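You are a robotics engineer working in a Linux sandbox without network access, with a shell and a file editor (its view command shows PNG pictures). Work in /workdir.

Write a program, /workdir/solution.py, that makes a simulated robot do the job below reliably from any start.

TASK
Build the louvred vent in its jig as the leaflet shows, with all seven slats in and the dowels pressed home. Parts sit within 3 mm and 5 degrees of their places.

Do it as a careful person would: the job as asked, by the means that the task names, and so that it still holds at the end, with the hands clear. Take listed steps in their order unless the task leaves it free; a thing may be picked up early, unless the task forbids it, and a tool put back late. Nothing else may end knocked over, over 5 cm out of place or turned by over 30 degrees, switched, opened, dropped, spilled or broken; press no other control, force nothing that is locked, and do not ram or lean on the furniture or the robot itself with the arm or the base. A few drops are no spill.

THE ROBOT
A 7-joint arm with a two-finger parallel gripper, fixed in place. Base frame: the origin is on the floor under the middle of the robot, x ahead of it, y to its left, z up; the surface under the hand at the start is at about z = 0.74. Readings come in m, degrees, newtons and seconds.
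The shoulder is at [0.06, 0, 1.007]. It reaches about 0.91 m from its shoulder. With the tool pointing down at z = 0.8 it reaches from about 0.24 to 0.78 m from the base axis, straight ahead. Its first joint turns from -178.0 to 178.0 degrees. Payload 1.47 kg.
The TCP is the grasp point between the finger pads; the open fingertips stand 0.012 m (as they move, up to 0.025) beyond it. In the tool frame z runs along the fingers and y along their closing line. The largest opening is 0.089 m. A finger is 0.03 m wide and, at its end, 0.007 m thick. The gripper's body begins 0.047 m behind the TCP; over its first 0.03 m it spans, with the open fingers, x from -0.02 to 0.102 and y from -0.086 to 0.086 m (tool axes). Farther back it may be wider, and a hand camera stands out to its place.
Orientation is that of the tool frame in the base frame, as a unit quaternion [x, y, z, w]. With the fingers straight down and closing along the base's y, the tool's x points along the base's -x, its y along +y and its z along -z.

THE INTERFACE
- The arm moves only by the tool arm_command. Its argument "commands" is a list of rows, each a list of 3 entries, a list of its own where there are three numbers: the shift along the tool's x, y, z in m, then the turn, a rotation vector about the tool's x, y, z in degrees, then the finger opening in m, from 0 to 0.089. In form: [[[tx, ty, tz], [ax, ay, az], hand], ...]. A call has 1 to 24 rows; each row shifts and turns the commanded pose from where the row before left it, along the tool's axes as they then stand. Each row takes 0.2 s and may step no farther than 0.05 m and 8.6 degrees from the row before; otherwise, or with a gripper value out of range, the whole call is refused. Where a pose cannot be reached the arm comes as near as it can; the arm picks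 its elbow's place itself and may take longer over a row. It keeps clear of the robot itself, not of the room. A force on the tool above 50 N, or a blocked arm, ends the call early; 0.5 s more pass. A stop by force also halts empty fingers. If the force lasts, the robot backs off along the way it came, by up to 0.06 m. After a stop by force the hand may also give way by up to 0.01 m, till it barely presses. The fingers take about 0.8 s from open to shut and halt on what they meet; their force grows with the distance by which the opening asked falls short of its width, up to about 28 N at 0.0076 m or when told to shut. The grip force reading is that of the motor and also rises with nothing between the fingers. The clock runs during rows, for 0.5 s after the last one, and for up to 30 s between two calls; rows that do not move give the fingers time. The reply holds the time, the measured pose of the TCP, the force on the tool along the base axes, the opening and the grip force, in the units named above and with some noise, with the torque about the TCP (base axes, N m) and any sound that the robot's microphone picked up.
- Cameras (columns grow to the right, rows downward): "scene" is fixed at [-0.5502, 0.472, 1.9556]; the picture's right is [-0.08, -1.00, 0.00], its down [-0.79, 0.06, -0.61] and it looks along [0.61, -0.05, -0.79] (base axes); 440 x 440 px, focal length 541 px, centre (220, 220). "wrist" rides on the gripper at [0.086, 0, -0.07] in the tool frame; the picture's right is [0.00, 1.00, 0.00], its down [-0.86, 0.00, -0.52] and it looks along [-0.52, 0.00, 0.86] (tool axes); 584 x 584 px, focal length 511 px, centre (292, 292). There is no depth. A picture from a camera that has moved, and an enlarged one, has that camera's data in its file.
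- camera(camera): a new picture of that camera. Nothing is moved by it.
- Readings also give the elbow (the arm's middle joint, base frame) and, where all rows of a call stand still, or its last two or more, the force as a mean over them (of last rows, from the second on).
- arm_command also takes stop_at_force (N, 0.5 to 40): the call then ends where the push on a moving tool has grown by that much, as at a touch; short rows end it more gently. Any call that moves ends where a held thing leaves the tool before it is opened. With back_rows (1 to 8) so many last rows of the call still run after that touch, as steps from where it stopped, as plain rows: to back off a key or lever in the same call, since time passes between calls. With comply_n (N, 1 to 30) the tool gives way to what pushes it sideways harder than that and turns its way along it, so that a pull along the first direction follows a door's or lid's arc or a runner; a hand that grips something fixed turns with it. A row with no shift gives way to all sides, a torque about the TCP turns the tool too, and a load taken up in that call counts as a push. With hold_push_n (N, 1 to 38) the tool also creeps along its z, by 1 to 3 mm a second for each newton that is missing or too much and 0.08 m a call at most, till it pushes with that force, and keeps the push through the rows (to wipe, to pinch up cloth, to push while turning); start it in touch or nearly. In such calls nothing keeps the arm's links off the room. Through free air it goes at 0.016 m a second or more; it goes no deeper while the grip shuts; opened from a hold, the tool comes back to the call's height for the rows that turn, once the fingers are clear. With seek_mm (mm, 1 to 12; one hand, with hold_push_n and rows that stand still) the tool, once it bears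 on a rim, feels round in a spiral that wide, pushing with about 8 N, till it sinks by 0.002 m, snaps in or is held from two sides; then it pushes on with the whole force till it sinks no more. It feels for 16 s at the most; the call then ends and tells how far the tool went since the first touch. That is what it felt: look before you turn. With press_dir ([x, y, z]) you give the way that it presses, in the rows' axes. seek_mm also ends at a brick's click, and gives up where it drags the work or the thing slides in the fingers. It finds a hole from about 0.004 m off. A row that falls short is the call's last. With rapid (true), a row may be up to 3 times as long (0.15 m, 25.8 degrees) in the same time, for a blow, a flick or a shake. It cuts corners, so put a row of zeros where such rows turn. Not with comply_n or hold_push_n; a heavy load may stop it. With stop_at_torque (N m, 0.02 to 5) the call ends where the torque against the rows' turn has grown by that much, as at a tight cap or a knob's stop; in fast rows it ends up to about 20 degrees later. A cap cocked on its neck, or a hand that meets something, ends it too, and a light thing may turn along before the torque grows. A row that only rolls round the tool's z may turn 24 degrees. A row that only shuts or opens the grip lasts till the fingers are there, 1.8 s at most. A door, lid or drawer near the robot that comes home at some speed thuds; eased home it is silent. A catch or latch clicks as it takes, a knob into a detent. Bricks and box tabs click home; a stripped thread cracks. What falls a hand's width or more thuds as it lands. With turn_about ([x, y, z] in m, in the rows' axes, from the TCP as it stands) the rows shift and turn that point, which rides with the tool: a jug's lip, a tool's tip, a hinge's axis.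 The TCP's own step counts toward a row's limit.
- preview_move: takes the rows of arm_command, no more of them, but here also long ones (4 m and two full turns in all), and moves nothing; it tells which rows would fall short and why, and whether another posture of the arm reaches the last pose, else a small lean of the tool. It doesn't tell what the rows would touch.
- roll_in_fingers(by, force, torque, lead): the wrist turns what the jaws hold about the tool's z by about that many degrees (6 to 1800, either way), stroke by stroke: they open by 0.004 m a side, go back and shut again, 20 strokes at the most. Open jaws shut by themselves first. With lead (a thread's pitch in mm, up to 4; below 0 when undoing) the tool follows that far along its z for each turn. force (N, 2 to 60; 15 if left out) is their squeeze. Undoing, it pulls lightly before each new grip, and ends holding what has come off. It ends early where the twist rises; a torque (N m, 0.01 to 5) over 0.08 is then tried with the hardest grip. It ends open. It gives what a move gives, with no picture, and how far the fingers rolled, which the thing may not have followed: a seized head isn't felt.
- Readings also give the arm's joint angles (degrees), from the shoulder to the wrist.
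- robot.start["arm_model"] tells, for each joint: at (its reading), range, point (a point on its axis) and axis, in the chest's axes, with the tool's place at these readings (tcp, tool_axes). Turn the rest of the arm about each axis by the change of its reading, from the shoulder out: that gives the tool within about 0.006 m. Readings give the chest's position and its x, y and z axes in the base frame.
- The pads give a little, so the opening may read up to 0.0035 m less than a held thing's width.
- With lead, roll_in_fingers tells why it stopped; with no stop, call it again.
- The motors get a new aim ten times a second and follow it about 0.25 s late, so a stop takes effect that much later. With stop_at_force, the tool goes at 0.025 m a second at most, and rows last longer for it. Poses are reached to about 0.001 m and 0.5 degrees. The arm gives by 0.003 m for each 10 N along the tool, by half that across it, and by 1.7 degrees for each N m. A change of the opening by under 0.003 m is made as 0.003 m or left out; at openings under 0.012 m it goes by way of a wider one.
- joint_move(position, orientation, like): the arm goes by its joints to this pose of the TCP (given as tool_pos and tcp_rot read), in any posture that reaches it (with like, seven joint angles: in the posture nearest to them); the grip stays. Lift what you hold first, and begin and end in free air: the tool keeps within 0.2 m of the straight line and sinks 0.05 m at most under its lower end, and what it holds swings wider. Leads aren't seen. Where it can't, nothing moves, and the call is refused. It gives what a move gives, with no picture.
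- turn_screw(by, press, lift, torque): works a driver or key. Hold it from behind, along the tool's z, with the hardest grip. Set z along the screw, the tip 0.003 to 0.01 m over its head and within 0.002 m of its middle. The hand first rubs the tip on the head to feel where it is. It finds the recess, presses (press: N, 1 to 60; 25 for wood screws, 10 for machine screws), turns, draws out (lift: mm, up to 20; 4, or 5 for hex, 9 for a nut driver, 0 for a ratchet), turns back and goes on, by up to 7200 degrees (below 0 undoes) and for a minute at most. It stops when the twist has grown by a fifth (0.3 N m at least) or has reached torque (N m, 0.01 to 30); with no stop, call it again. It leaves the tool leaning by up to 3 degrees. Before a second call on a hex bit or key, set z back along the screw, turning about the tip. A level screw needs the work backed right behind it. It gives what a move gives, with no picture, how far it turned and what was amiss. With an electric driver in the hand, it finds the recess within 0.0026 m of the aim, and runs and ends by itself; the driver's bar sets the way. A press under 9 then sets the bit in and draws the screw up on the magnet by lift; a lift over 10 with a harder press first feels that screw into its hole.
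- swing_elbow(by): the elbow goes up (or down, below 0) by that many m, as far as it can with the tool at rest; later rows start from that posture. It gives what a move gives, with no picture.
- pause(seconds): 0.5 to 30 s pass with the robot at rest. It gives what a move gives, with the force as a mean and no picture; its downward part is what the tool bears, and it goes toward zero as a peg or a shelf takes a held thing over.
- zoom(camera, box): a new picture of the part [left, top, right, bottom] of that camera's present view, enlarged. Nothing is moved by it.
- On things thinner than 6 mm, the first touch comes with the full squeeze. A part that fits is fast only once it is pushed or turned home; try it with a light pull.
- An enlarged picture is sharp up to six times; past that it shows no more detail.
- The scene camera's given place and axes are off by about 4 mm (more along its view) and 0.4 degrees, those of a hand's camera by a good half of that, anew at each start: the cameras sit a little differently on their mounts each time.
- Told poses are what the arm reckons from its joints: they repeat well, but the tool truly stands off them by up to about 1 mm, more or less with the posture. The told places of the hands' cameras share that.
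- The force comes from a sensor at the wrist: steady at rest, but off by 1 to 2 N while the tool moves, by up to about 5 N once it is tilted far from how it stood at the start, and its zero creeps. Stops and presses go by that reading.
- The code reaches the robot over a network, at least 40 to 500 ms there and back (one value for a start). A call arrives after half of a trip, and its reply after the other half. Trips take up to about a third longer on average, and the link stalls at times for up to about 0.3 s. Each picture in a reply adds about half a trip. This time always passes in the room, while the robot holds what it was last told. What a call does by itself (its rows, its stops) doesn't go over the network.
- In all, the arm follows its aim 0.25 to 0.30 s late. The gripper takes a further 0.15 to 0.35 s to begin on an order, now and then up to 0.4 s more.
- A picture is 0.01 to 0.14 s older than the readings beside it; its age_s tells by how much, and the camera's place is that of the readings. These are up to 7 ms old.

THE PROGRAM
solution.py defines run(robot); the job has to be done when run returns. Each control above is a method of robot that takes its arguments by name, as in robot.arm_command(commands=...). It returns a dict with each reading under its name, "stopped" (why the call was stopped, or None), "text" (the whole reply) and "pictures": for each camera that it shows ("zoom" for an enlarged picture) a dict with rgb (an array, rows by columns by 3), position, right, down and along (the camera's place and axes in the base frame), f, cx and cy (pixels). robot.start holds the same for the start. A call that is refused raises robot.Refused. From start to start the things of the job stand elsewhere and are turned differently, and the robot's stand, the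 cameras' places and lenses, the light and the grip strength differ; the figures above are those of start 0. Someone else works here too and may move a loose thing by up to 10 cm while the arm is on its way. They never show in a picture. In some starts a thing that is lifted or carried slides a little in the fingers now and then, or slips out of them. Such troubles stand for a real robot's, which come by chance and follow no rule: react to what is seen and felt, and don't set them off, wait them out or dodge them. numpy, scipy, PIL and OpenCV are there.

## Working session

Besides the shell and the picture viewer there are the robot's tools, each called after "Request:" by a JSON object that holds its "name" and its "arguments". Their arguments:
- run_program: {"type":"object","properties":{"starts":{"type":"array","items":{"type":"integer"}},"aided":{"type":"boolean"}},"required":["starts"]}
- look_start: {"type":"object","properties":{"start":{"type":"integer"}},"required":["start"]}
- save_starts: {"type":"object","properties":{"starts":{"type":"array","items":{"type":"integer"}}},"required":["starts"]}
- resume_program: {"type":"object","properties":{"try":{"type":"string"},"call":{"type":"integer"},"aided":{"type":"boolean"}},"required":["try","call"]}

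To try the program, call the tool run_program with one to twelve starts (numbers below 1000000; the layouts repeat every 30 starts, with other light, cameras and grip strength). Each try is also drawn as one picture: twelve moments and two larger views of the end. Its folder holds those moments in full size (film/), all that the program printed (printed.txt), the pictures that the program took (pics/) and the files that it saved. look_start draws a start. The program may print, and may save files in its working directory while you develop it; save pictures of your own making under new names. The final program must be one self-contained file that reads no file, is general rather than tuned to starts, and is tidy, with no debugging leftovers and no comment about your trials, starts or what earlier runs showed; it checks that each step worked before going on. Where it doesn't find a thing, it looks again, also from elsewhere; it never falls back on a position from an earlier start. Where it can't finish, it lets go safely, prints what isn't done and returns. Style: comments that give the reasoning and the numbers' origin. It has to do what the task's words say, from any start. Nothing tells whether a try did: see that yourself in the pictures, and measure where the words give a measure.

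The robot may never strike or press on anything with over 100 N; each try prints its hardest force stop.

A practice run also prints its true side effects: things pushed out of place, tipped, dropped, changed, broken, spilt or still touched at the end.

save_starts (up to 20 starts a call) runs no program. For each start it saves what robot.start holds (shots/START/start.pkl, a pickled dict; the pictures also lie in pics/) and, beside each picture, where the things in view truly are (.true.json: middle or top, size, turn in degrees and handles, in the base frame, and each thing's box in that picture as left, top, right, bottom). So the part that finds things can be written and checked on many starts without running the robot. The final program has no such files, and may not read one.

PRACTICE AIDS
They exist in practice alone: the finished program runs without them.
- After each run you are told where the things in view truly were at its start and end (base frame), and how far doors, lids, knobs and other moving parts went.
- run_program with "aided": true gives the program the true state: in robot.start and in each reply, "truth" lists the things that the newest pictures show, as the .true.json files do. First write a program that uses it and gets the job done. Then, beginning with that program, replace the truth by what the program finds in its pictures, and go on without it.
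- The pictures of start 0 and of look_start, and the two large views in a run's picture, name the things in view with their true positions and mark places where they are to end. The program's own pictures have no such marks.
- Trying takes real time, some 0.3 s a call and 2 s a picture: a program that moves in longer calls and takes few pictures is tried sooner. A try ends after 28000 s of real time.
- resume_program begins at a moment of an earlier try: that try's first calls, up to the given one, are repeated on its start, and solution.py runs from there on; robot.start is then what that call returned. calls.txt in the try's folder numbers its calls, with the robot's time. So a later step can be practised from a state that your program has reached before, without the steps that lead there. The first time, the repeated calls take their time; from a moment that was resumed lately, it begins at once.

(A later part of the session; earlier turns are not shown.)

View /workdir/pics/v.png

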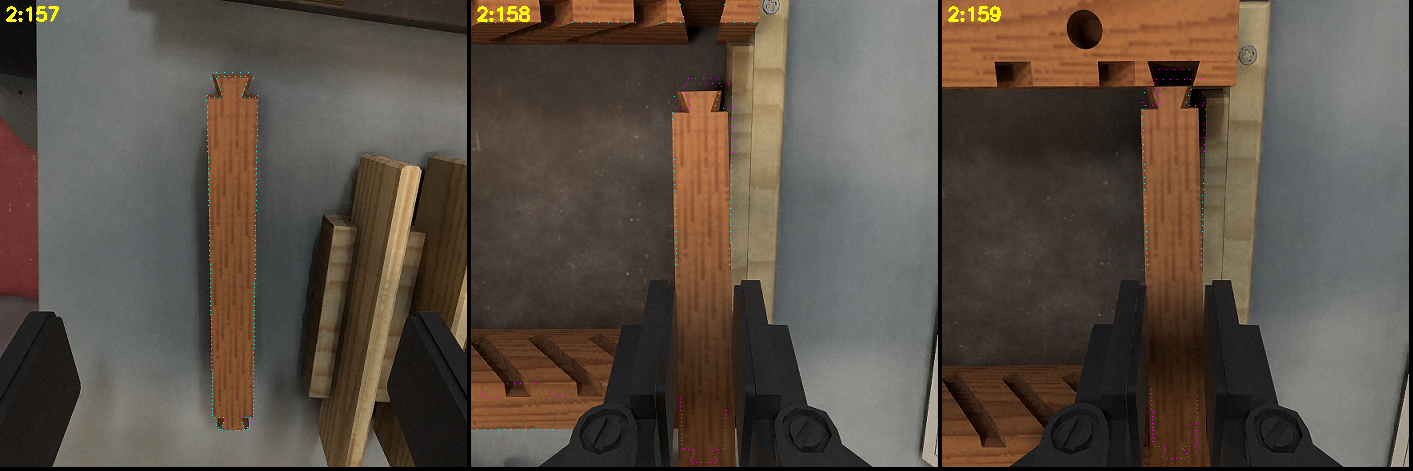

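```bash
cd /workdir && wc -l src/*.py && cat src/a_head.py src/b_arm.py
```

```text
   143 src/a_head.py
   226 src/b_arm.py
   298 src/c_eyes.py
   127 src/d_parts.py
   228 src/e_find.py
   280 src/f_plan.py
   837 src/g_build.py
  2139 total
"""Build the louvred vent: two jambs, two end rails, seven slats, four dowels, two cover strips.

Poses are 4 x 4 matrices in the base frame, lengths are metres and angles degrees.
The jig's frame has its origin in the middle of the plate's top, x along the jambs and away
from the robot, y to the left and z up.
"""
import contextlib
import copy
import functools
import itertools
import re

import cv2
import numpy as np
import scipy.fft
from scipy.ndimage import gaussian_filter1d, maximum_filter1d
from scipy.spatial import ConvexHull
from scipy.spatial.transform import Rotation

MM = 0.001
UP = np.array([0, 0, 1.0])


class Trouble(Exception):
    """A step did not work; the caller may look again and retry."""


class NoWay(Trouble):
    """No clear way leads to a pose."""


# ---------------------------------------------------------------------------- poses

def pose(rot=None, pos=(0, 0, 0)):
    T = np.eye(4)
    if rot is not None:
        T[:3, :3] = rot
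    T[:3, 3] = pos
    return T


def shift(x=0.0, y=0.0, z=0.0):
    return pose(pos=(x, y, z))


def turn(axis, degrees):
    return pose(Rotation.from_euler(axis, degrees, degrees=True).as_matrix())


def nudge(v):
    """A pose from a shift (m) and a rotation vector (rad)."""
    return pose(Rotation.from_rotvec(v[3:]).as_matrix(), v[:3])


def inv(T):
    return pose(T[:3, :3].T, -T[:3, :3].T @ T[:3, 3])


def apply(T, points):
    return np.asarray(points) @ T[:3, :3].T + T[:3, 3]


def rotvec(T):
    return Rotation.from_matrix(T[:3, :3]).as_rotvec()


def apart(A, B):
    """Distance and angle between two poses."""
    D = inv(A) @ B
    return np.linalg.norm(D[:3, 3]), np.degrees(np.linalg.norm(rotvec(D)))


def between(A, B, s):
    """The pose a fraction s of the way from A to B."""
    rot = A[:3, :3] @ Rotation.from_rotvec(s * rotvec(inv(A) @ B)).as_matrix()
    return pose(rot, A[:3, 3] + s * (B[:3, 3] - A[:3, 3]))


def flat(x, y, z, heading):
    return shift(x, y, z) @ turn('z', heading)


def heading(v):
    return np.degrees(np.arctan2(v[1], v[0]))


def wrap(degrees):
    return (degrees + 180) % 360 - 180


def raised(T, by):
    return shift(z=by) @ T


def box(x, y, z):
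    """A box from its three spans, as (pose, half sizes)."""
    spans = np.array([x, y, z], float)
    return pose(pos=spans.mean(1)), np.abs(spans[:, 1] - spans[:, 0]) / 2


def placed(T, boxes):
    return [(T @ B, half) for B, half in boxes]


CORNERS = np.array(list(itertools.product((-1, 1), repeat=3)), float)


def box_outline(boxes, spacing):
    """Points along the twelve edges of each box."""
    points = []
    for B, half in boxes:
        for axis in range(3):
            along = np.linspace(-1, 1, 2 + int(2 * half[axis] / spacing))
            for corner in CORNERS[CORNERS[:, axis] > 0]:
                line = np.tile(corner, (len(along), 1))
                line[:, axis] = along
                points.append(apply(B, line * half))
    return np.vstack(points)


def gap(points, boxes):
    """Least distance from the points to the boxes, below zero inside one."""
    middle = points.mean(0)
    reach = np.linalg.norm(points - middle, axis=1).max()
    least = 0.05
    for B, half in boxes:
        if np.linalg.norm(np.maximum(np.abs((middle - B[:3, 3]) @ B[:3, :3]) - half, 0)) - reach > max(least, 0):
            continue
        out = np.abs((points - B[:3, 3]) @ B[:3, :3]) - half
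        least = min(least, (np.linalg.norm(np.maximum(out, 0), axis=1) + np.minimum(out.max(1), 0)).min())
    return least


def first_hit(eye, rays, boxes):
    """How far along each ray, in its own lengths, it first meets a box; infinite if it meets none."""
    first = np.full(len(rays), np.inf)
    for B, half in boxes:
        origin, along = (eye - B[:3, 3]) @ B[:3, :3], rays @ B[:3, :3]
        along[np.abs(along) < 1e-9] = 1e-9
        a, b = (-half - origin) / along, (half - origin) / along
        enter, leave = np.minimum(a, b).max(1), np.maximum(a, b).min(1)
        first = np.where((enter < leave) & (leave > 0), np.minimum(first, enter), first)
    return first


# ---------------------------------------------------------------------------- the hand and the arm

OPEN = 0.089
PAD = 0.015            # half the width of a pad
DOWN = turn('x', 180)  # fingers down, the camera on the +x side
STRAIGHT = 23          # joint 4 with the arm stretched
CAMERA_TILT = 31.15    # the wrist camera looks this far from the fingers' direction
WRIST_CAMERA = shift(0.0856, 0, -0.0696) @ turn('y', -CAMERA_TILT) @ turn('z', 90)


def tip(opening):
    """How far the fingertips stand beyond the TCP; the linkage swings them along an arc."""
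    return np.interp(opening, [0, 0.02, 0.045, 0.07, OPEN], [0.0244, 0.0252, 0.0236, 0.0185, 0.0124])


def finger_boxes(opening):
    """Pads, their backing and the linkage in the tool frame, as measured on the hand's outline."""
    t, w = tip(opening), opening / 2
    elbow_y = np.interp(opening, [0, 0.02, 0.045, OPEN], [0.051, 0.061, 0.071, 0.086])
    elbow_z = np.interp(opening, [0, 0.02, 0.045, OPEN], [-0.036, -0.041, -0.049, -0.066])
    boxes = []
    for side in (-1, 1):
        boxes += [box((-PAD, PAD), (side * w, side * (w + 0.007)), (t - 0.040, t)),
                  box((-0.008, 0.008), (side * (w + 0.007), side * (w + 0.0135)), (t - 0.050, t - 0.008)),
                  box((-0.014, 0.014), (side * (w + 0.004), side * (w + 0.016)), (t - 0.066, t - 0.038))]
        a, b = np.array([0, side * (w + 0.014), t - 0.047]), np.array([0, side * elbow_y, elbow_z])
        slope = np.degrees(np.arctan2(b[2] - a[2], b[1] - a[1]))
        boxes.append((shift(*(a + b) / 2) @ turn('x', slope) @ shift(z=-side * 0.006),
                      np.array([0.007, np.linalg.norm(b - a) / 2, 0.007])))
    return boxes


BODY_BOXES = [box((-0.028, 0.028), (-0.052, 0.052), (-0.080, -0.047)),
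              box((-0.036, 0.036), (-0.052, 0.052), (-0.150, -0.080)),
              box((-0.058, -0.034), (-0.017, 0.017), (-0.120, -0.080)),   # the cable's plug
              box((0.071, 0.108), (-0.014, 0.014), (-0.100, -0.063)),     # the camera
              box((-0.045, 0.045), (-0.045, 0.045), (-0.290, -0.150))]    # the last wrist link
BODY_POINTS = box_outline(BODY_BOXES, 0.008)


class Hand:
    """The hand at one opening, with what it holds, as boxes and as points on their edges."""

    def __init__(self, opening, load=()):
        fingers = finger_boxes(opening)
        self.loaded, self.boxes = bool(load), fingers + BODY_BOXES + list(load)
        self.points = np.vstack([box_outline(fingers + list(load), 0.005), BODY_POINTS])

    def lowest(self, T):
        return (self.points @ T[2, :3]).min() + T[2, 3]


bare_hand = functools.cache(Hand)


class Kinematics:
    """The arm's model from robot.start, used to choose poses that it reaches in an easy posture."""

    def __init__(self, start):
        model, chest = start['arm_model'], np.array(start['chest position'])
        self.zero = np.array(model['at'])
        self.low, self.high = np.array(model['range']).T + [[5], [-5]]
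        self.points = np.array(model['point']) + chest
        self.axes = np.array(model['axis']) / np.linalg.norm(model['axis'], axis=1)[:, None]
        self.tool = pose(Rotation.from_matrix(np.array(model['tool_axes']).T).as_matrix(), model['tcp'] + chest)
        self.shoulder = self.points[1]

    def forward(self, q):
        """The tool's pose, and a point on and the direction of each joint's axis."""
        turns = Rotation.from_rotvec(self.axes * np.radians(q - self.zero)[:, None]).as_matrix()
        R, t = np.eye(3), np.zeros(3)
        points, axes = np.empty((7, 3)), np.empty((7, 3))
        for i in range(7):
            points[i], axes[i] = R @ self.points[i] + t, R @ self.axes[i]
            R = R @ turns[i]
            t = points[i] - R @ self.points[i]
        return pose(R, t) @ self.tool, points, axes

    def bearing(self, point):
        return heading(point - self.shoulder)

    def radius(self, point):
        return np.linalg.norm((point - self.shoulder)[:2])

    def solve_from(self, T, q, bend=15):
        """Damped Newton steps with joint 3 held, since it only swings the elbow.

        The elbow has to stay bent by `bend`; 15 degrees leave 6 mm of reach for the model's error.
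        """
        q, free = np.array(q, float), [0, 1, 3, 4, 5, 6]
        for _ in range(30):
            now, points, axes = self.forward(q)
            error = np.r_[T[:3, 3] - now[:3, 3], 0.3 * rotvec(T @ inv(now))]
            if np.linalg.norm(error) < 0.3 * MM:
                return q if q[3] > STRAIGHT + bend else None
            J = np.vstack([np.cross(axes, now[:3, 3] - points).T, 0.3 * axes.T])[:, free]
            step = np.degrees(np.linalg.solve(J.T @ J + 2e-4 * np.eye(6), J.T @ error))
            q[free] += step * min(1, 25 / np.abs(step).max())
            q = np.clip(q, self.low, self.high)
        return None

    def solve(self, T, strict=True):
        """Joint angles that reach T with the elbow up and, if strict, the wrist bent inward; or None."""
        behind = apply(T, (0, 0, -0.247))  # where the last joint's axis passes the wrist
        span = np.linalg.norm(behind - self.shoulder)
        if strict and (not 0.17 < span < 0.72 or self.radius(behind) < 0.13):
            return None
        arm = [self.bearing(behind), np.interp(span, (0.2, 0.45, 0.7), (-30, 5, 65)), 0,
               np.interp(span, (0.2, 0.45, 0.7), (170, 125, 30))]
        wrist = self.forward(np.r_[arm, 0, 0, 0])[0][:3, :3].T @ T[:3, :3]
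        q5, q6, q7 = heading(-wrist[:, 2]), np.degrees(np.arccos(wrist[2, 2])), -heading(wrist[2])
        for roll in (q7, -np.sign(q7) * 165)[:1 + (abs(q7) > 150)]:
            q = self.solve_from(T, np.clip(arm + [q5, q6, roll], self.low, self.high), 15 if strict else 5)
            if q is not None and (not strict or q[3] < 175 and q[5] > 12 and abs(q[4]) < 120):
                return q
        return None

    @staticmethod
    def strain(q):
        """Zero for an easy posture, about one where the arm is nearly stretched or folded, or a joint near its end.

        Turned by more than about 105 degrees, the arm comes near the robot's body.
        """
        return (np.maximum([(abs(q[0]) - 100) / 7, (60 - q[3]) / 20, (q[3] - 155) / 15, (abs(q[4]) - 80) / 40,
                            (30 - q[5]) / 20, (abs(q[6]) - 155) / 15], 0) ** 2).sum()

    def link_points(self, q):
        """The centre line of the forearm and wrist; these links are about 0.05 m in radius."""
        points = self.forward(q)[1]
        return np.vstack([np.linspace(points[3], points[4], 8), np.linspace(points[4], points[6], 4)])


class Arm:
    """Sends rows. They are relative to the commanded pose, so that pose is kept here as `aim`."""

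    def __init__(self, robot):
        self.robot = robot
        self.reply = robot.start
        self.kinematics = Kinematics(robot.start)
        self.aim = self.measured
        self.aim_is_exact = False
        self.opening = OPEN

    @property
    def measured(self):
        return pose(Rotation.from_quat(self.reply['tcp_rot']).as_matrix(), self.reply['tool_pos'])

    @property
    def joints(self):
        return np.array(self.reply['joint angles'])

    def follow(self, poses, step=0.03, degrees=7.0, rest=0, **options):
        """Go through the poses in straight lines; returns the reason of a stop, or None."""
        path = [self.aim]
        for T in poses:
            start = path[-1]
            distance, angle = apart(start, T)
            count = int(max(1, np.ceil(distance / step - 1e-6), np.ceil(angle / degrees - 1e-6)))
            path += [between(start, T, (i + 1) / count) for i in range(count)]
        path += [path[-1]] * rest
        for first in range(0, len(path) - 1, 24):
            part = path[first:first + 25]
            steps = [inv(A) @ B for A, B in zip(part, part[1:])]
            rows = [[D[:3, 3].tolist(), np.degrees(rotvec(D)).tolist(), float(self.opening)] for D in steps]
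            self.reply = self.robot.arm_command(commands=rows, **options)
            self.aim = part[-1]
            if self.reply['stopped']:
                self.aim = self.stopped_at(part)
                self.aim_is_exact = False
                if 'left the tool' in self.reply['stopped']:
                    raise Trouble('the part slipped out of the fingers')
                return self.reply['stopped']
            if 'out of reach' in self.reply['text']:
                self.aim, self.aim_is_exact = self.measured, False
                raise Trouble('a pose is out of reach')
        return None

    def stopped_at(self, path):
        """After a stop at a touch the commanded pose lies on the row's line, abreast of the tool."""
        row = re.search(r'row (\d+)', self.reply['stopped'])
        if not row or "row's line" not in self.reply['stopped']:
            return self.measured
        A, B = path[int(row.group(1)) - 1], path[int(row.group(1))]
        line = B[:3, 3] - A[:3, 3]
        if np.linalg.norm(line) < 1e-6:
            return B
        along = (self.measured[:3, 3] - A[:3, 3]) @ line / (line @ line)
        return pose(B[:3, :3], A[:3, 3] + along * line)

    def move(self, *poses, **options):
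        """A move through free air, which has to arrive."""
        stopped = self.follow(poses, **options)
        if stopped:
            raise Trouble('a move was stopped: ' + stopped)
        # At rest the tool stands within about 1 mm and 0.7 degrees; after a wide swing it needs time to get there.
        for limit in (1.2, 1.6, 2.5, 4):
            distance, angle = apart(self.measured, self.aim)
            if distance < limit * MM and angle < 0.7 * limit:
                return
            goal = self.aim
            if limit > 1.2 and not self.aim_is_exact:
                self.aim = self.measured
            self.follow([goal])
        self.aim, self.aim_is_exact = self.measured, False
        raise Trouble('a pose was not reached')

    def set_fingers(self, opening):
        self.opening = opening
        self.follow([self.aim], rest=2)
        return self.reply['width']

    def take_posture(self, q):
        """In free air: take the planned posture, which also makes `aim` exact again."""
        if self.aim_is_exact and np.abs(self.joints - q).max() < 12:
            return
        try:
            self.reply = self.robot.joint_move(position=self.aim[:3, 3].tolist(), like=q.tolist(),
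                                               orientation=Rotation.from_matrix(self.aim[:3, :3]).as_quat().tolist())
        except self.robot.Refused:
            return
        self.aim_is_exact = not self.reply['stopped']
        if self.reply['stopped']:
            self.aim = self.measured
            raise Trouble('a change of posture was stopped')
```

```bash
cd /workdir && cat src/d_parts.py src/e_find.py
```

```text
# ---------------------------------------------------------------------------- the kit
# All sizes were measured in close pictures of the parts. A part's frame lies in its middle, with
# x along its length, y across its thickness and z up as it is built in.

PLATE = 0.012                                  # the jig's plate above the bench
JAMB_Y = 0.082                                 # a jamb's middle; the jig leaves it 1 mm each way
SOCKET_X = 0.131                               # the dovetail sockets
MOUTHS = -0.114 + 0.031 * np.arange(7)         # where the grooves break through a jamb's top
HOLE_X, HOLE_Y, HOLE_DEPTH = 0.105, 0.0036, 0.017
SLOTS = 0.031 * np.arange(-3, 4)               # the slat block's slots
SLOT_FLOOR = 0.008                             # how high a slat stands in its slot
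HALF_TURNS = [np.eye(4), turn('z', 180), turn('x', 180), turn('y', 180)]


def chamfered(half, by):
    return np.vstack([CORNERS * (np.array(half) - by * (1 - np.eye(3)[axis])) for axis in range(3)])


def mirrored(edges, axis):
    return edges * (1 - 2 * np.eye(3)[axis])


def all_corners(edges):
    edges = np.vstack([edges, mirrored(edges, 0)])
    return np.vstack([edges, mirrored(edges, 1)])


def jamb_top(side):
    """The top of the left jamb (side 1, its grooves face -y) or of its mirror image."""
    notches = [(x, 0.00545, 0.00545) for x in MOUTHS] + [(x, 0.0059, 0.0078) for x in (-SOCKET_X, SOCKET_X)]
    outline = [(0.15, -0.012), (0.15, 0.012), (-0.15, 0.012), (-0.15, -0.012)]
    for x, mouth, back in sorted(notches):
        outline += [(x - mouth, -0.012), (x - back, -0.005), (x + back, -0.005), (x + mouth, -0.012)]
    edges = np.vstack([face_edges(outline, 0.023)] + [hole_edges(x, HOLE_Y, 0.023, 0.0052) for x in (-HOLE_X, HOLE_X)])
    return edges if side > 0 else mirrored(edges, 1)


def jamb_marks(side):
    """The mouths and holes in a jamb's top, which tell which way round it is."""
    top = jamb_top(side)
    return top[(np.abs(top[:, 0, 0]) < 0.121) & (np.abs(top[:, 0, 1]) < 0.0115)]


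def jamb_grooves(side):
    grooves = [face_edges([(x - 0.00545, 0.023), (x + 0.00545, 0.023), (x + 0.0414, -0.013), (x + 0.036, -0.0184)], 0.012)
               for x in MOUTHS]
    edges = moved(turn('x', 90), np.vstack(grooves)[::3])
    return edges if side > 0 else mirrored(edges, 1)


def rail_top():
    """The tails and their shoulders are tapered by 1.5 mm, so the top face is that much smaller."""
    end = np.array([(0.0681, -0.009), (0.0681, -0.0034), (0.0751, -0.0057), (0.0751, 0.0057), (0.0681, 0.0034),
                    (0.0681, 0.009)])
    return face_edges(np.vstack([end, -end]), 0.023, 0.002)


def strip_top():
    return np.vstack([face_edges(rectangle((-0.15, 0.15), (-0.017, 0.017)), 0.007)]
                     + [hole_edges(x, 0, 0.007, 0.0054) for x in (-HOLE_X, HOLE_X)])


def dowel_corners():
    angles = np.linspace(0, 2 * np.pi, 16, endpoint=False)
    return np.array([(end * x, radius * np.cos(a), radius * np.sin(a)) for a in angles for end in (-1, 1)
                     for x, radius in ((0.016, 0.0033), (0.0142, 0.005))])


class Kind:
    """A sort of thing. The corners span its body; top holds the edges of a top face that stands out from the sides."""

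    def __init__(self, name, count, corners, red=False, top=None, twins=HALF_TURNS, spacing=0.003):
        self.name, self.count, self.half, self.red = name, count, corners.max(0), red
        self.twins = twins   # the turns after which it is the same again
        self.tint = RED if red else PALE
        self.outline = hull_edges(corners, spacing)
        self.edges = self.outline if top is None else np.vstack([top, self.outline[self.outline[:, 3, 2] < 0.99]])
        self.close = balanced(self.edges, 2)   # the edges for close pictures
        self.points = box_outline([(np.eye(4), self.half)], 0.006)


JAMB_HALF, SLAT_HALF = (0.15, 0.012, 0.023), (0.0765, 0.0035, 0.025)
JAMBS = {side: Kind(name, 1, CORNERS * JAMB_HALF, True, jamb_top(side), twins=[np.eye(4)])
         for side, name in ((1, 'left jamb'), (-1, 'right jamb'))}
JAMB_SIDES = {kind: side for side, kind in JAMBS.items()}
RAIL = Kind('end rail', 2, np.vstack([CORNERS * half for half in (
    (0.0681, 0.009, 0.023), (0.0696, 0.009, 0.019), (0.0751, 0.0057, 0.023), (0.0766, 0.0072, 0.019))]), True, rail_top())
STRIP = Kind('cover strip', 2, CORNERS * (0.15, 0.017, 0.007), True, strip_top())
DOWEL = Kind('dowel', 4, dowel_corners(), spacing=0.001)
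SLAT = Kind('slat', 7, chamfered(SLAT_HALF, 1.3 * MM), spacing=0.002)
SLAT.tint = LIT + PALE
SLAT_TOP = SLAT.edges[SLAT.edges[:, 0, 2] > 0.018]   # what shows of it between its neighbours
SLAT_UPRIGHT = np.abs(SLAT.edges[:, 1, 2]) > 0.9
SLAT.close = np.vstack([SLAT.edges[SLAT_UPRIGHT],
                        balanced(SLAT.edges[~SLAT_UPRIGHT & (crosswise(SLAT.edges) | (SLAT.edges[:, 0, 2] > 0))], 8)])
SLAT_BLOCK = Kind('slat block', 1, CORNERS * (0.045, 0.108, 0.012))
DOWEL_BLOCK = Kind('dowel block', 1, CORNERS * (0.075, 0.02, 0.01))
PARTS = [*JAMBS.values(), STRIP, RAIL, SLAT, DOWEL]
KINDS = PARTS + [SLAT_BLOCK, DOWEL_BLOCK]

# The jig: side blocks, and end stops with a filler between the jambs. Its screw heads lie flush
# with the blocks and look the same from all sides, so they serve to measure the camera's mounting.
JIG_BOXES = ([box((-0.165, 0.165), (-0.110, 0.110), (-PLATE, 0))]
             + [box((a * 0.080, a * 0.140), (b * 0.095, b * 0.113), (0, 0.0135)) for a in (-1, 1) for b in (-1, 1)]
             + [box((a * 0.151, a * 0.167), (-0.099, 0.099), (0, 0.0135)) for a in (-1, 1)]
             + [box((a * 0.140, a * 0.151), (-0.069, 0.069), (0, 0.0135)) for a in (-1, 1)])
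END_STOP = np.array([(0.140, -0.069), (0.151, -0.069), (0.151, -0.099), (0.167, -0.099), (0.167, 0.099),
                     (0.151, 0.099), (0.151, 0.069), (0.140, 0.069)])
JIG_RIMS = np.vstack([face_edges(END_STOP, 0), face_edges(-END_STOP, 0),
                      all_corners(face_edges(rectangle((0.080, 0.140), (0.095, 0.113)), 0))])
JIG_RIM_Z = 0.012
JIG_SCREWS = all_corners(np.vstack([hole_edges(x, y, 0.0135, 0.0034) for x, y in ((0.159, 0.082), (0.110, 0.104))]))

JIG_WOOD = np.array([205, 180, 135])   # the end stops' colour, to which the pictures are balanced

# The jig is fixed to a bench in a corner of the room. In the jig's frame, as measured in pictures from above:
BENCH = ((-0.205, 0.485), (-0.62, 0.62))
WALLS = [box((0.49, 0.7), (-0.8, 1.2), (0, 0.9)), box((-0.8, 0.5), (-0.8, -0.63), (0, 0.9))]
AREA = ((-0.28, 0.48), (-0.62, 0.66))   # where to search; things may stick out over the free edges

# The leaflet is an A3 sheet on an easel; its frame lies in the middle of its foot, x to the back.
SHEET = turn('y', -60)
LEAFLET_EDGES = moved(SHEET, face_edges(rectangle((0, 0.3), (-0.21, 0.21)), 0))
LEAFLET_BOXES = (placed(SHEET, [box((0, 0.305), (-0.212, 0.212), (-0.01, 0.002))])
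                 + [box((0.15, 0.2), (-0.212, 0.212), (-0.004, 0.265)), box((0, 0.2), (-0.212, 0.212), (-0.004, 0.004))])


# ---------------------------------------------------------------------------- finding things

class Thing:
    def __init__(self, kind, T, stray=False):
        self.kind, self.pose = kind, T
        self.stray = stray   # it has fallen and may lie any way up
        self.short = 0.0     # how far it stays before home, once it is built in

    @property
    def boxes(self):
        return [(self.pose, self.kind.half)]

    @property
    def play(self):
        """How far it may be off sideways when the fingers come in: a slat on end leans by 6 degrees in its slot."""
        return 0.013 if self.kind is SLAT and abs(self.pose[2, 0]) > 0.99 else 0

    def overlaps(self, boxes):
        core = self.kind.points * (1 - 2 * MM / self.kind.half)
        axis = np.outer(np.linspace(-0.9, 0.9, 40), self.kind.half * [1, 0, 0])
        return gap(apply(self.pose, np.vstack([core, axis])), boxes) < -0.5 * MM


def boxes_of(things):
    return [B for thing in things for B in thing.boxes]


def wood_like(rgb, red, camera):
    """Which of these balanced colours may be red wood, or pale wood.

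    (G - B) / (G + B) is 0.14 or more in wood and 0.09 at most in the jig's brown plate. (R - G) / (R + G) is
    0.21 to 0.24 in red wood and 0.06 to 0.16 in pale; where red is overexposed it does not tell.
    """
    r, g, b = np.moveaxis(rgb, -1, 0) + 1
    return ((g - b) / (g + b) > 0.115) & ((((r - g) / (r + g) > 0.185) == red) | (r > 250 * camera.gain[0]))


def wood_share(kind, T, half, pictures):
    """How much of the top of a box at T has this kind's colour."""
    u, v = np.meshgrid(np.linspace(-0.9, 0.9, 30), [-0.4, 0.14, 0.4])
    points = apply(T, np.dstack([u, v, np.ones_like(u)]) * half)
    rgb = np.vstack([picture.sample(points, np.eye(3)).reshape(-1, 3) for picture in pictures])
    rgb, camera = rgb[np.isfinite(rgb[:, 0])], pictures[0].camera
    return (wood_like(rgb, kind.red, camera) | (rgb[:, 0] > 249 * camera.gain[0])).mean() if len(rgb) else 0.0


def find_jig(pictures, level, shoulder):
    """The jig anywhere in reach, to a centimetre or so, or None."""
    plan = Plan(pictures, shift(z=level + PLATE + JIG_RIM_Z), (-0.3, 0.9), (-0.85, 0.85), 0.004, YELLOW)
    (score, T), = plan.search(JIG_RIMS, range(0, 180, 2), 1)
    if score < 0.42:   # other things reach about 0.35, the jig 0.55 and more
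        return None
    away = T[:3, 0] @ (T[:3, 3] - shoulder) > 0
    return T @ turn('z', 0 if away else 180) @ shift(z=-JIG_RIM_Z)


def find_leaflet(pictures, bench, area):
    """Its foot shows as a long bright edge just above the bench; so does the bench's front, which is left out."""
    foot = face_edges(rectangle((0, 0.1), (-0.21, 0.21)), 0)
    plan = Plan(pictures, bench @ shift(z=0.004), (0, area[0][1]), area[1], 0.003, BRIGHT)
    fits = [fit(LEAFLET_EDGES, T, pictures, [0.004, 0.012, 0.001, 0, 0.5, 1], BRIGHT)
            for _, T in plan.search(foot[foot[:, 0, 0] < 0.01], np.arange(-60, 61, 1.0), 8)]
    T, share, _ = max(fits, key=lambda result: result[1])
    return T if share > 0.55 else None


def right_way_round(kind, T, pictures, screens=()):
    """Whether a part that stands at T is as T says. Of a jamb's marks 0.45 or more show then, else 0.2 at most."""
    return kind not in JAMB_SIDES or fit(jamb_marks(JAMB_SIDES[kind]), T, pictures, np.zeros(6), RED, screens)[1] > 0.3


def jamb_like(T, pictures, spread):
    """Which jamb this is, its pose and the share of its edges that show."""
    for kind, flip in itertools.product(JAMB_SIDES, (0, 180)):
        placing, share, _ = fit(kind.edges, T @ turn('z', flip), pictures, spread, kind.tint)
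        if right_way_round(kind, placing, pictures):
            return kind, placing, share
    return kind, T, 0.0


def candidates(kind, pictures, bench, area, height):
    """(score, thing) for what looks like this kind, standing with its middle at this height."""
    half = kind.half
    rim_z = 0 if kind is DOWEL else half[2] - (0.7 * MM if kind is SLAT else 0)
    rim = face_edges(rectangle((-half[0], half[0]), (-half[1], half[1])), 0, 0.002)
    step = min(10, np.degrees(0.0035 / half[:2].max()))
    plan = Plan(pictures, bench @ shift(z=height + rim_z), *area, 0.002, kind.tint)
    for score, T in plan.search(rim, np.arange(0, 180, step), 40):
        T = T @ shift(z=-rim_z)
        if score > 0.42 and wood_share(kind, T, half, pictures) > 0.8:
            yield score, Thing(kind, T)


def find_slat_block(slats, pictures, bench):
    """While it holds slats they hide much of it, so try it under them, slot by slot."""
    fits = []
    for slot in SLOTS:
        T = slats[0].pose @ shift(y=-slot)
        T[2, 3] = bench[2, 3] + SLAT_BLOCK.half[2]
        inside = sum(abs(apply(inv(T), slat.pose[:3, 3])[1]) < SLAT_BLOCK.half[1] for slat in slats)
        T, share, _ = fit(SLAT_BLOCK.edges, T, pictures, [0.002, 0.001, 0, 0, 0, 0.5], WOOD, boxes_of(slats))
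        fits.append((inside + share, T))
    return Thing(SLAT_BLOCK, max(fits, key=lambda result: result[0])[1])


def find_things(pictures, bench, area, wanted, taken):
    """The loose things on the bench. wanted tells how many of each kind; taken are boxes where none can be."""
    found, wanted = [], dict(wanted)
    for kinds in ((JAMBS[1], STRIP, RAIL), (SLAT, DOWEL_BLOCK, SLAT_BLOCK), (DOWEL,)):
        options = [option for kind in kinds for option in
                   candidates(kind, pictures, bench, area, kind.half[2] + (SLOT_FLOOR if kind is SLAT else 0))]
        for score, thing in sorted(options, key=lambda option: -option[0]):
            kind = thing.kind
            others = [other for other in found if {kind, other.kind} != {SLAT, SLAT_BLOCK}]
            if thing.overlaps(taken + boxes_of(others)):
                continue
            spread = [2 * MM, 2 * MM, 0, 0, 0, np.degrees(1.5 * MM / kind.half[:2].max())]
            if kind in JAMB_SIDES:
                thing.kind, thing.pose, share = jamb_like(thing.pose, pictures, spread)
            else:
                edges = SLAT_TOP if kind is SLAT else kind.edges
                thing.pose, share, _ = fit(edges, thing.pose, pictures, spread, kind.tint, taken + boxes_of(found))
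            # Look-alikes reach 0.8 among the red things and 1.2 among the pale; the real ones 1.2 and 1.35 or more.
            if wanted[thing.kind] and score + share > (1.0 if kind.red else 1.28):
                wanted[thing.kind] -= 1
                found.append(thing)
        slats = [thing for thing in found if thing.kind is SLAT]
        if slats and wanted[SLAT_BLOCK]:
            found.append(find_slat_block(slats, pictures, bench))
            wanted[SLAT_BLOCK] = 0
    return found


class Leftovers:
    """The wood in the pictures that no known thing accounts for, in which to find a part that has fallen.

    A pixel counts 1 if it may be such a part, -1 if it cannot be, and 0 if it may as well be something known.
    """

    def __init__(self, pictures, red, bench, alike, unlike):
        self.bench, self.views = bench, []
        alike = [(B, half + 1.5 * MM) for B, half in alike]
        top = placed(bench, [box(*BENCH, (-0.01, 0))])
        for picture in pictures:
            rgb = cv2.blur(picture.rgb, (3, 3))[::2, ::2] * picture.camera.gain
            rays = (np.indices(rgb.shape[:2]).reshape(2, -1)[::-1].T * 2 - picture.middle) / picture.f
            rays = np.c_[rays, np.ones(len(rays))] @ picture.pose[:3, :3].T
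            to_alike, to_unlike, to_bench = (first_hit(picture.pose[:3, 3], rays, boxes).reshape(rgb.shape[:2])
                                             for boxes in (alike, unlike, top))
            wood = wood_like(rgb, red, picture.camera) & (rgb[..., 0] - rgb[..., 2] > 25)
            known = (np.isfinite(to_alike) | np.isinf(to_bench)
                     | np.isfinite(to_unlike) & wood_like(rgb, not red, picture.camera))
            value = np.where(wood, 1 - known, -1) * np.isfinite(rgb[..., 0])
            self.views.append((picture, np.pad(value, 1), np.pad(np.min([to_alike, to_unlike, to_bench], 0), 1)))

    def values(self, points):
        """For each picture: its camera's place, the points' depths, and their counts, 0 where they are hidden."""
        for picture, value, free in self.views:
            column, row = np.moveaxis(np.clip(picture.pixels(points) / 2 + 1.5, 0, len(value) - 1).astype(int), -1, 0)
            eye = picture.pose[:3, 3]
            depth = np.maximum((points - eye) @ picture.pose[:3, 2], 0.05)
            yield eye, depth, value[row, column] * (depth < free[row, column] + 3 * MM)

    def cover(self, half, turns, places, samples):
        """For each pose of a box, the counts summed over its silhouettes; its largest face, 0.45 m off, makes one."""
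        normals = np.vstack([np.eye(3), -np.eye(3)])
        areas = half.prod() / np.tile(half, 2) / (half.prod() / half.min())
        faces = np.repeat(np.arange(6), np.ceil(samples * areas).astype(int))
        spread = (np.outer(np.arange(len(faces)), (0.8192, 0.6710, 0.5497)) % 1) * 2 - 1   # an even scatter
        points = np.where(normals[faces], normals[faces], spread) * half
        weights = (areas / np.bincount(faces))[faces]
        total = np.zeros(len(places))
        for eye, depth, value in self.values(points @ turns.transpose(0, 2, 1) + places[:, None]):
            toward = np.einsum('ti,tij->tj', eye - places, turns)
            shown = (np.maximum(toward @ normals.T - np.tile(half, 2), 0)[:, faces] * value)
            total += (shown * (0.45 / depth) ** 2 / depth) @ weights
        return total

    def search(self, half, guesses, anywhere=True):
        """The pose in which a box covers the most, near one of the guesses or anywhere on the bench, and that cover."""
        rng, poses = np.random.default_rng(0), [T @ turn('x', a) for T in guesses for a in range(0, 180, 15)]
        if anywhere:
            points = apply(self.bench, rng.uniform(*np.array([*BENCH, (0, 0.075)]).T, (400000, 3)))
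            values = np.array([value for *_, value in self.values(points)])
            points = points[(values.sum(0) > 1) & (values.sum(0) > 0.6 * np.abs(values).sum(0))]
            pairs = points[rng.integers(len(points), size=(30000, 2))] if len(points) else np.empty((0, 2, 3))
            length = np.linalg.norm(pairs[:, 1] - pairs[:, 0], axis=1)
            for a, b in pairs[(length > half[0] / 2) & (length < 2 * half[0])][:2500]:
                pitch = np.degrees(np.arcsin((a - b)[2] / np.linalg.norm(b - a)))
                poses.append(flat(*(a + b) / 2, heading(b - a)) @ turn('y', pitch) @ turn('x', rng.uniform(0, 180)))
        if not poses:
            return None, 0.0
        turns, places = np.array(poses)[:, :3, :3], np.array(poses)[:, :3, 3]
        spread = np.array([half[0] / 6, 0.006, 0.006, 0.35, 0.008 / half[0], 0.008 / half[0]])
        for scatter in np.r_[np.geomspace(1, 0.05, 16), 0]:
            places[:, 2] = np.maximum(places[:, 2], self.bench[2, 3] + np.abs(turns[:, 2]) @ half)
            cover = self.cover(half, turns, places, 36 if scatter > 0.4 else 200)
            count = 600 if scatter > 0.5 else 200
            best = np.resize(np.argsort(-cover)[:count // 15], count)
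            steps = rng.normal(size=(count, 6)) * spread * scatter * (rng.random((count, 6)) < 0.6)
            steps[:count // 15] = 0
            places = places[best] + np.einsum('tij,tj->ti', turns[best], steps[:, :3])
            turns = turns[best] @ Rotation.from_rotvec(steps[:, 3:]).as_matrix()
        return pose(turns[0], places[0]), cover.max()


def right_way_up(kind, T, pictures, screens):
    """Of the poses that fill the same box as T: the one that a jamb's marks show, else the most upright."""
    if kind is DOWEL:
        return T @ turn('x', np.degrees(np.arctan2(-T[2, 1], T[2, 2])))
    poses = [T @ twin for twin in HALF_TURNS]
    if kind not in JAMB_SIDES:
        return max(poses, key=lambda T: T[2, 2])
    marks = np.vstack([jamb_marks(JAMB_SIDES[kind]), jamb_grooves(JAMB_SIDES[kind])])
    fits = [fit(marks, T, pictures, [MM, 0, 0, 0, 0, 0], RED, screens) for T in poses]
    # The grain alone puts up to 0.4 of the marks on some edge, so only what goes beyond that counts.
    return poses[np.argmax([count * (1 - 0.4 / share) if share else -np.inf for _, share, count in fits])]


def settled(kind, T, level):
    """T made exact if it is that of a part lying on the bench."""
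    heights = np.sort(apply(T, CORNERS * kind.half)[:, 2]) - level
    if np.abs(heights[:4]).max() > 5 * MM or abs(T[2, 0]) > 0.5:   # the thinnest thing that it could rest on has 7 mm
        return T
    roll = turn('x', 90 * np.round(np.degrees(np.arctan2(T[2, 1], T[2, 2])) / 90))
    return flat(*T[:2, 3], level + np.abs(roll[2, :3]) @ kind.half, heading(T[:3, 0])) @ roll
```

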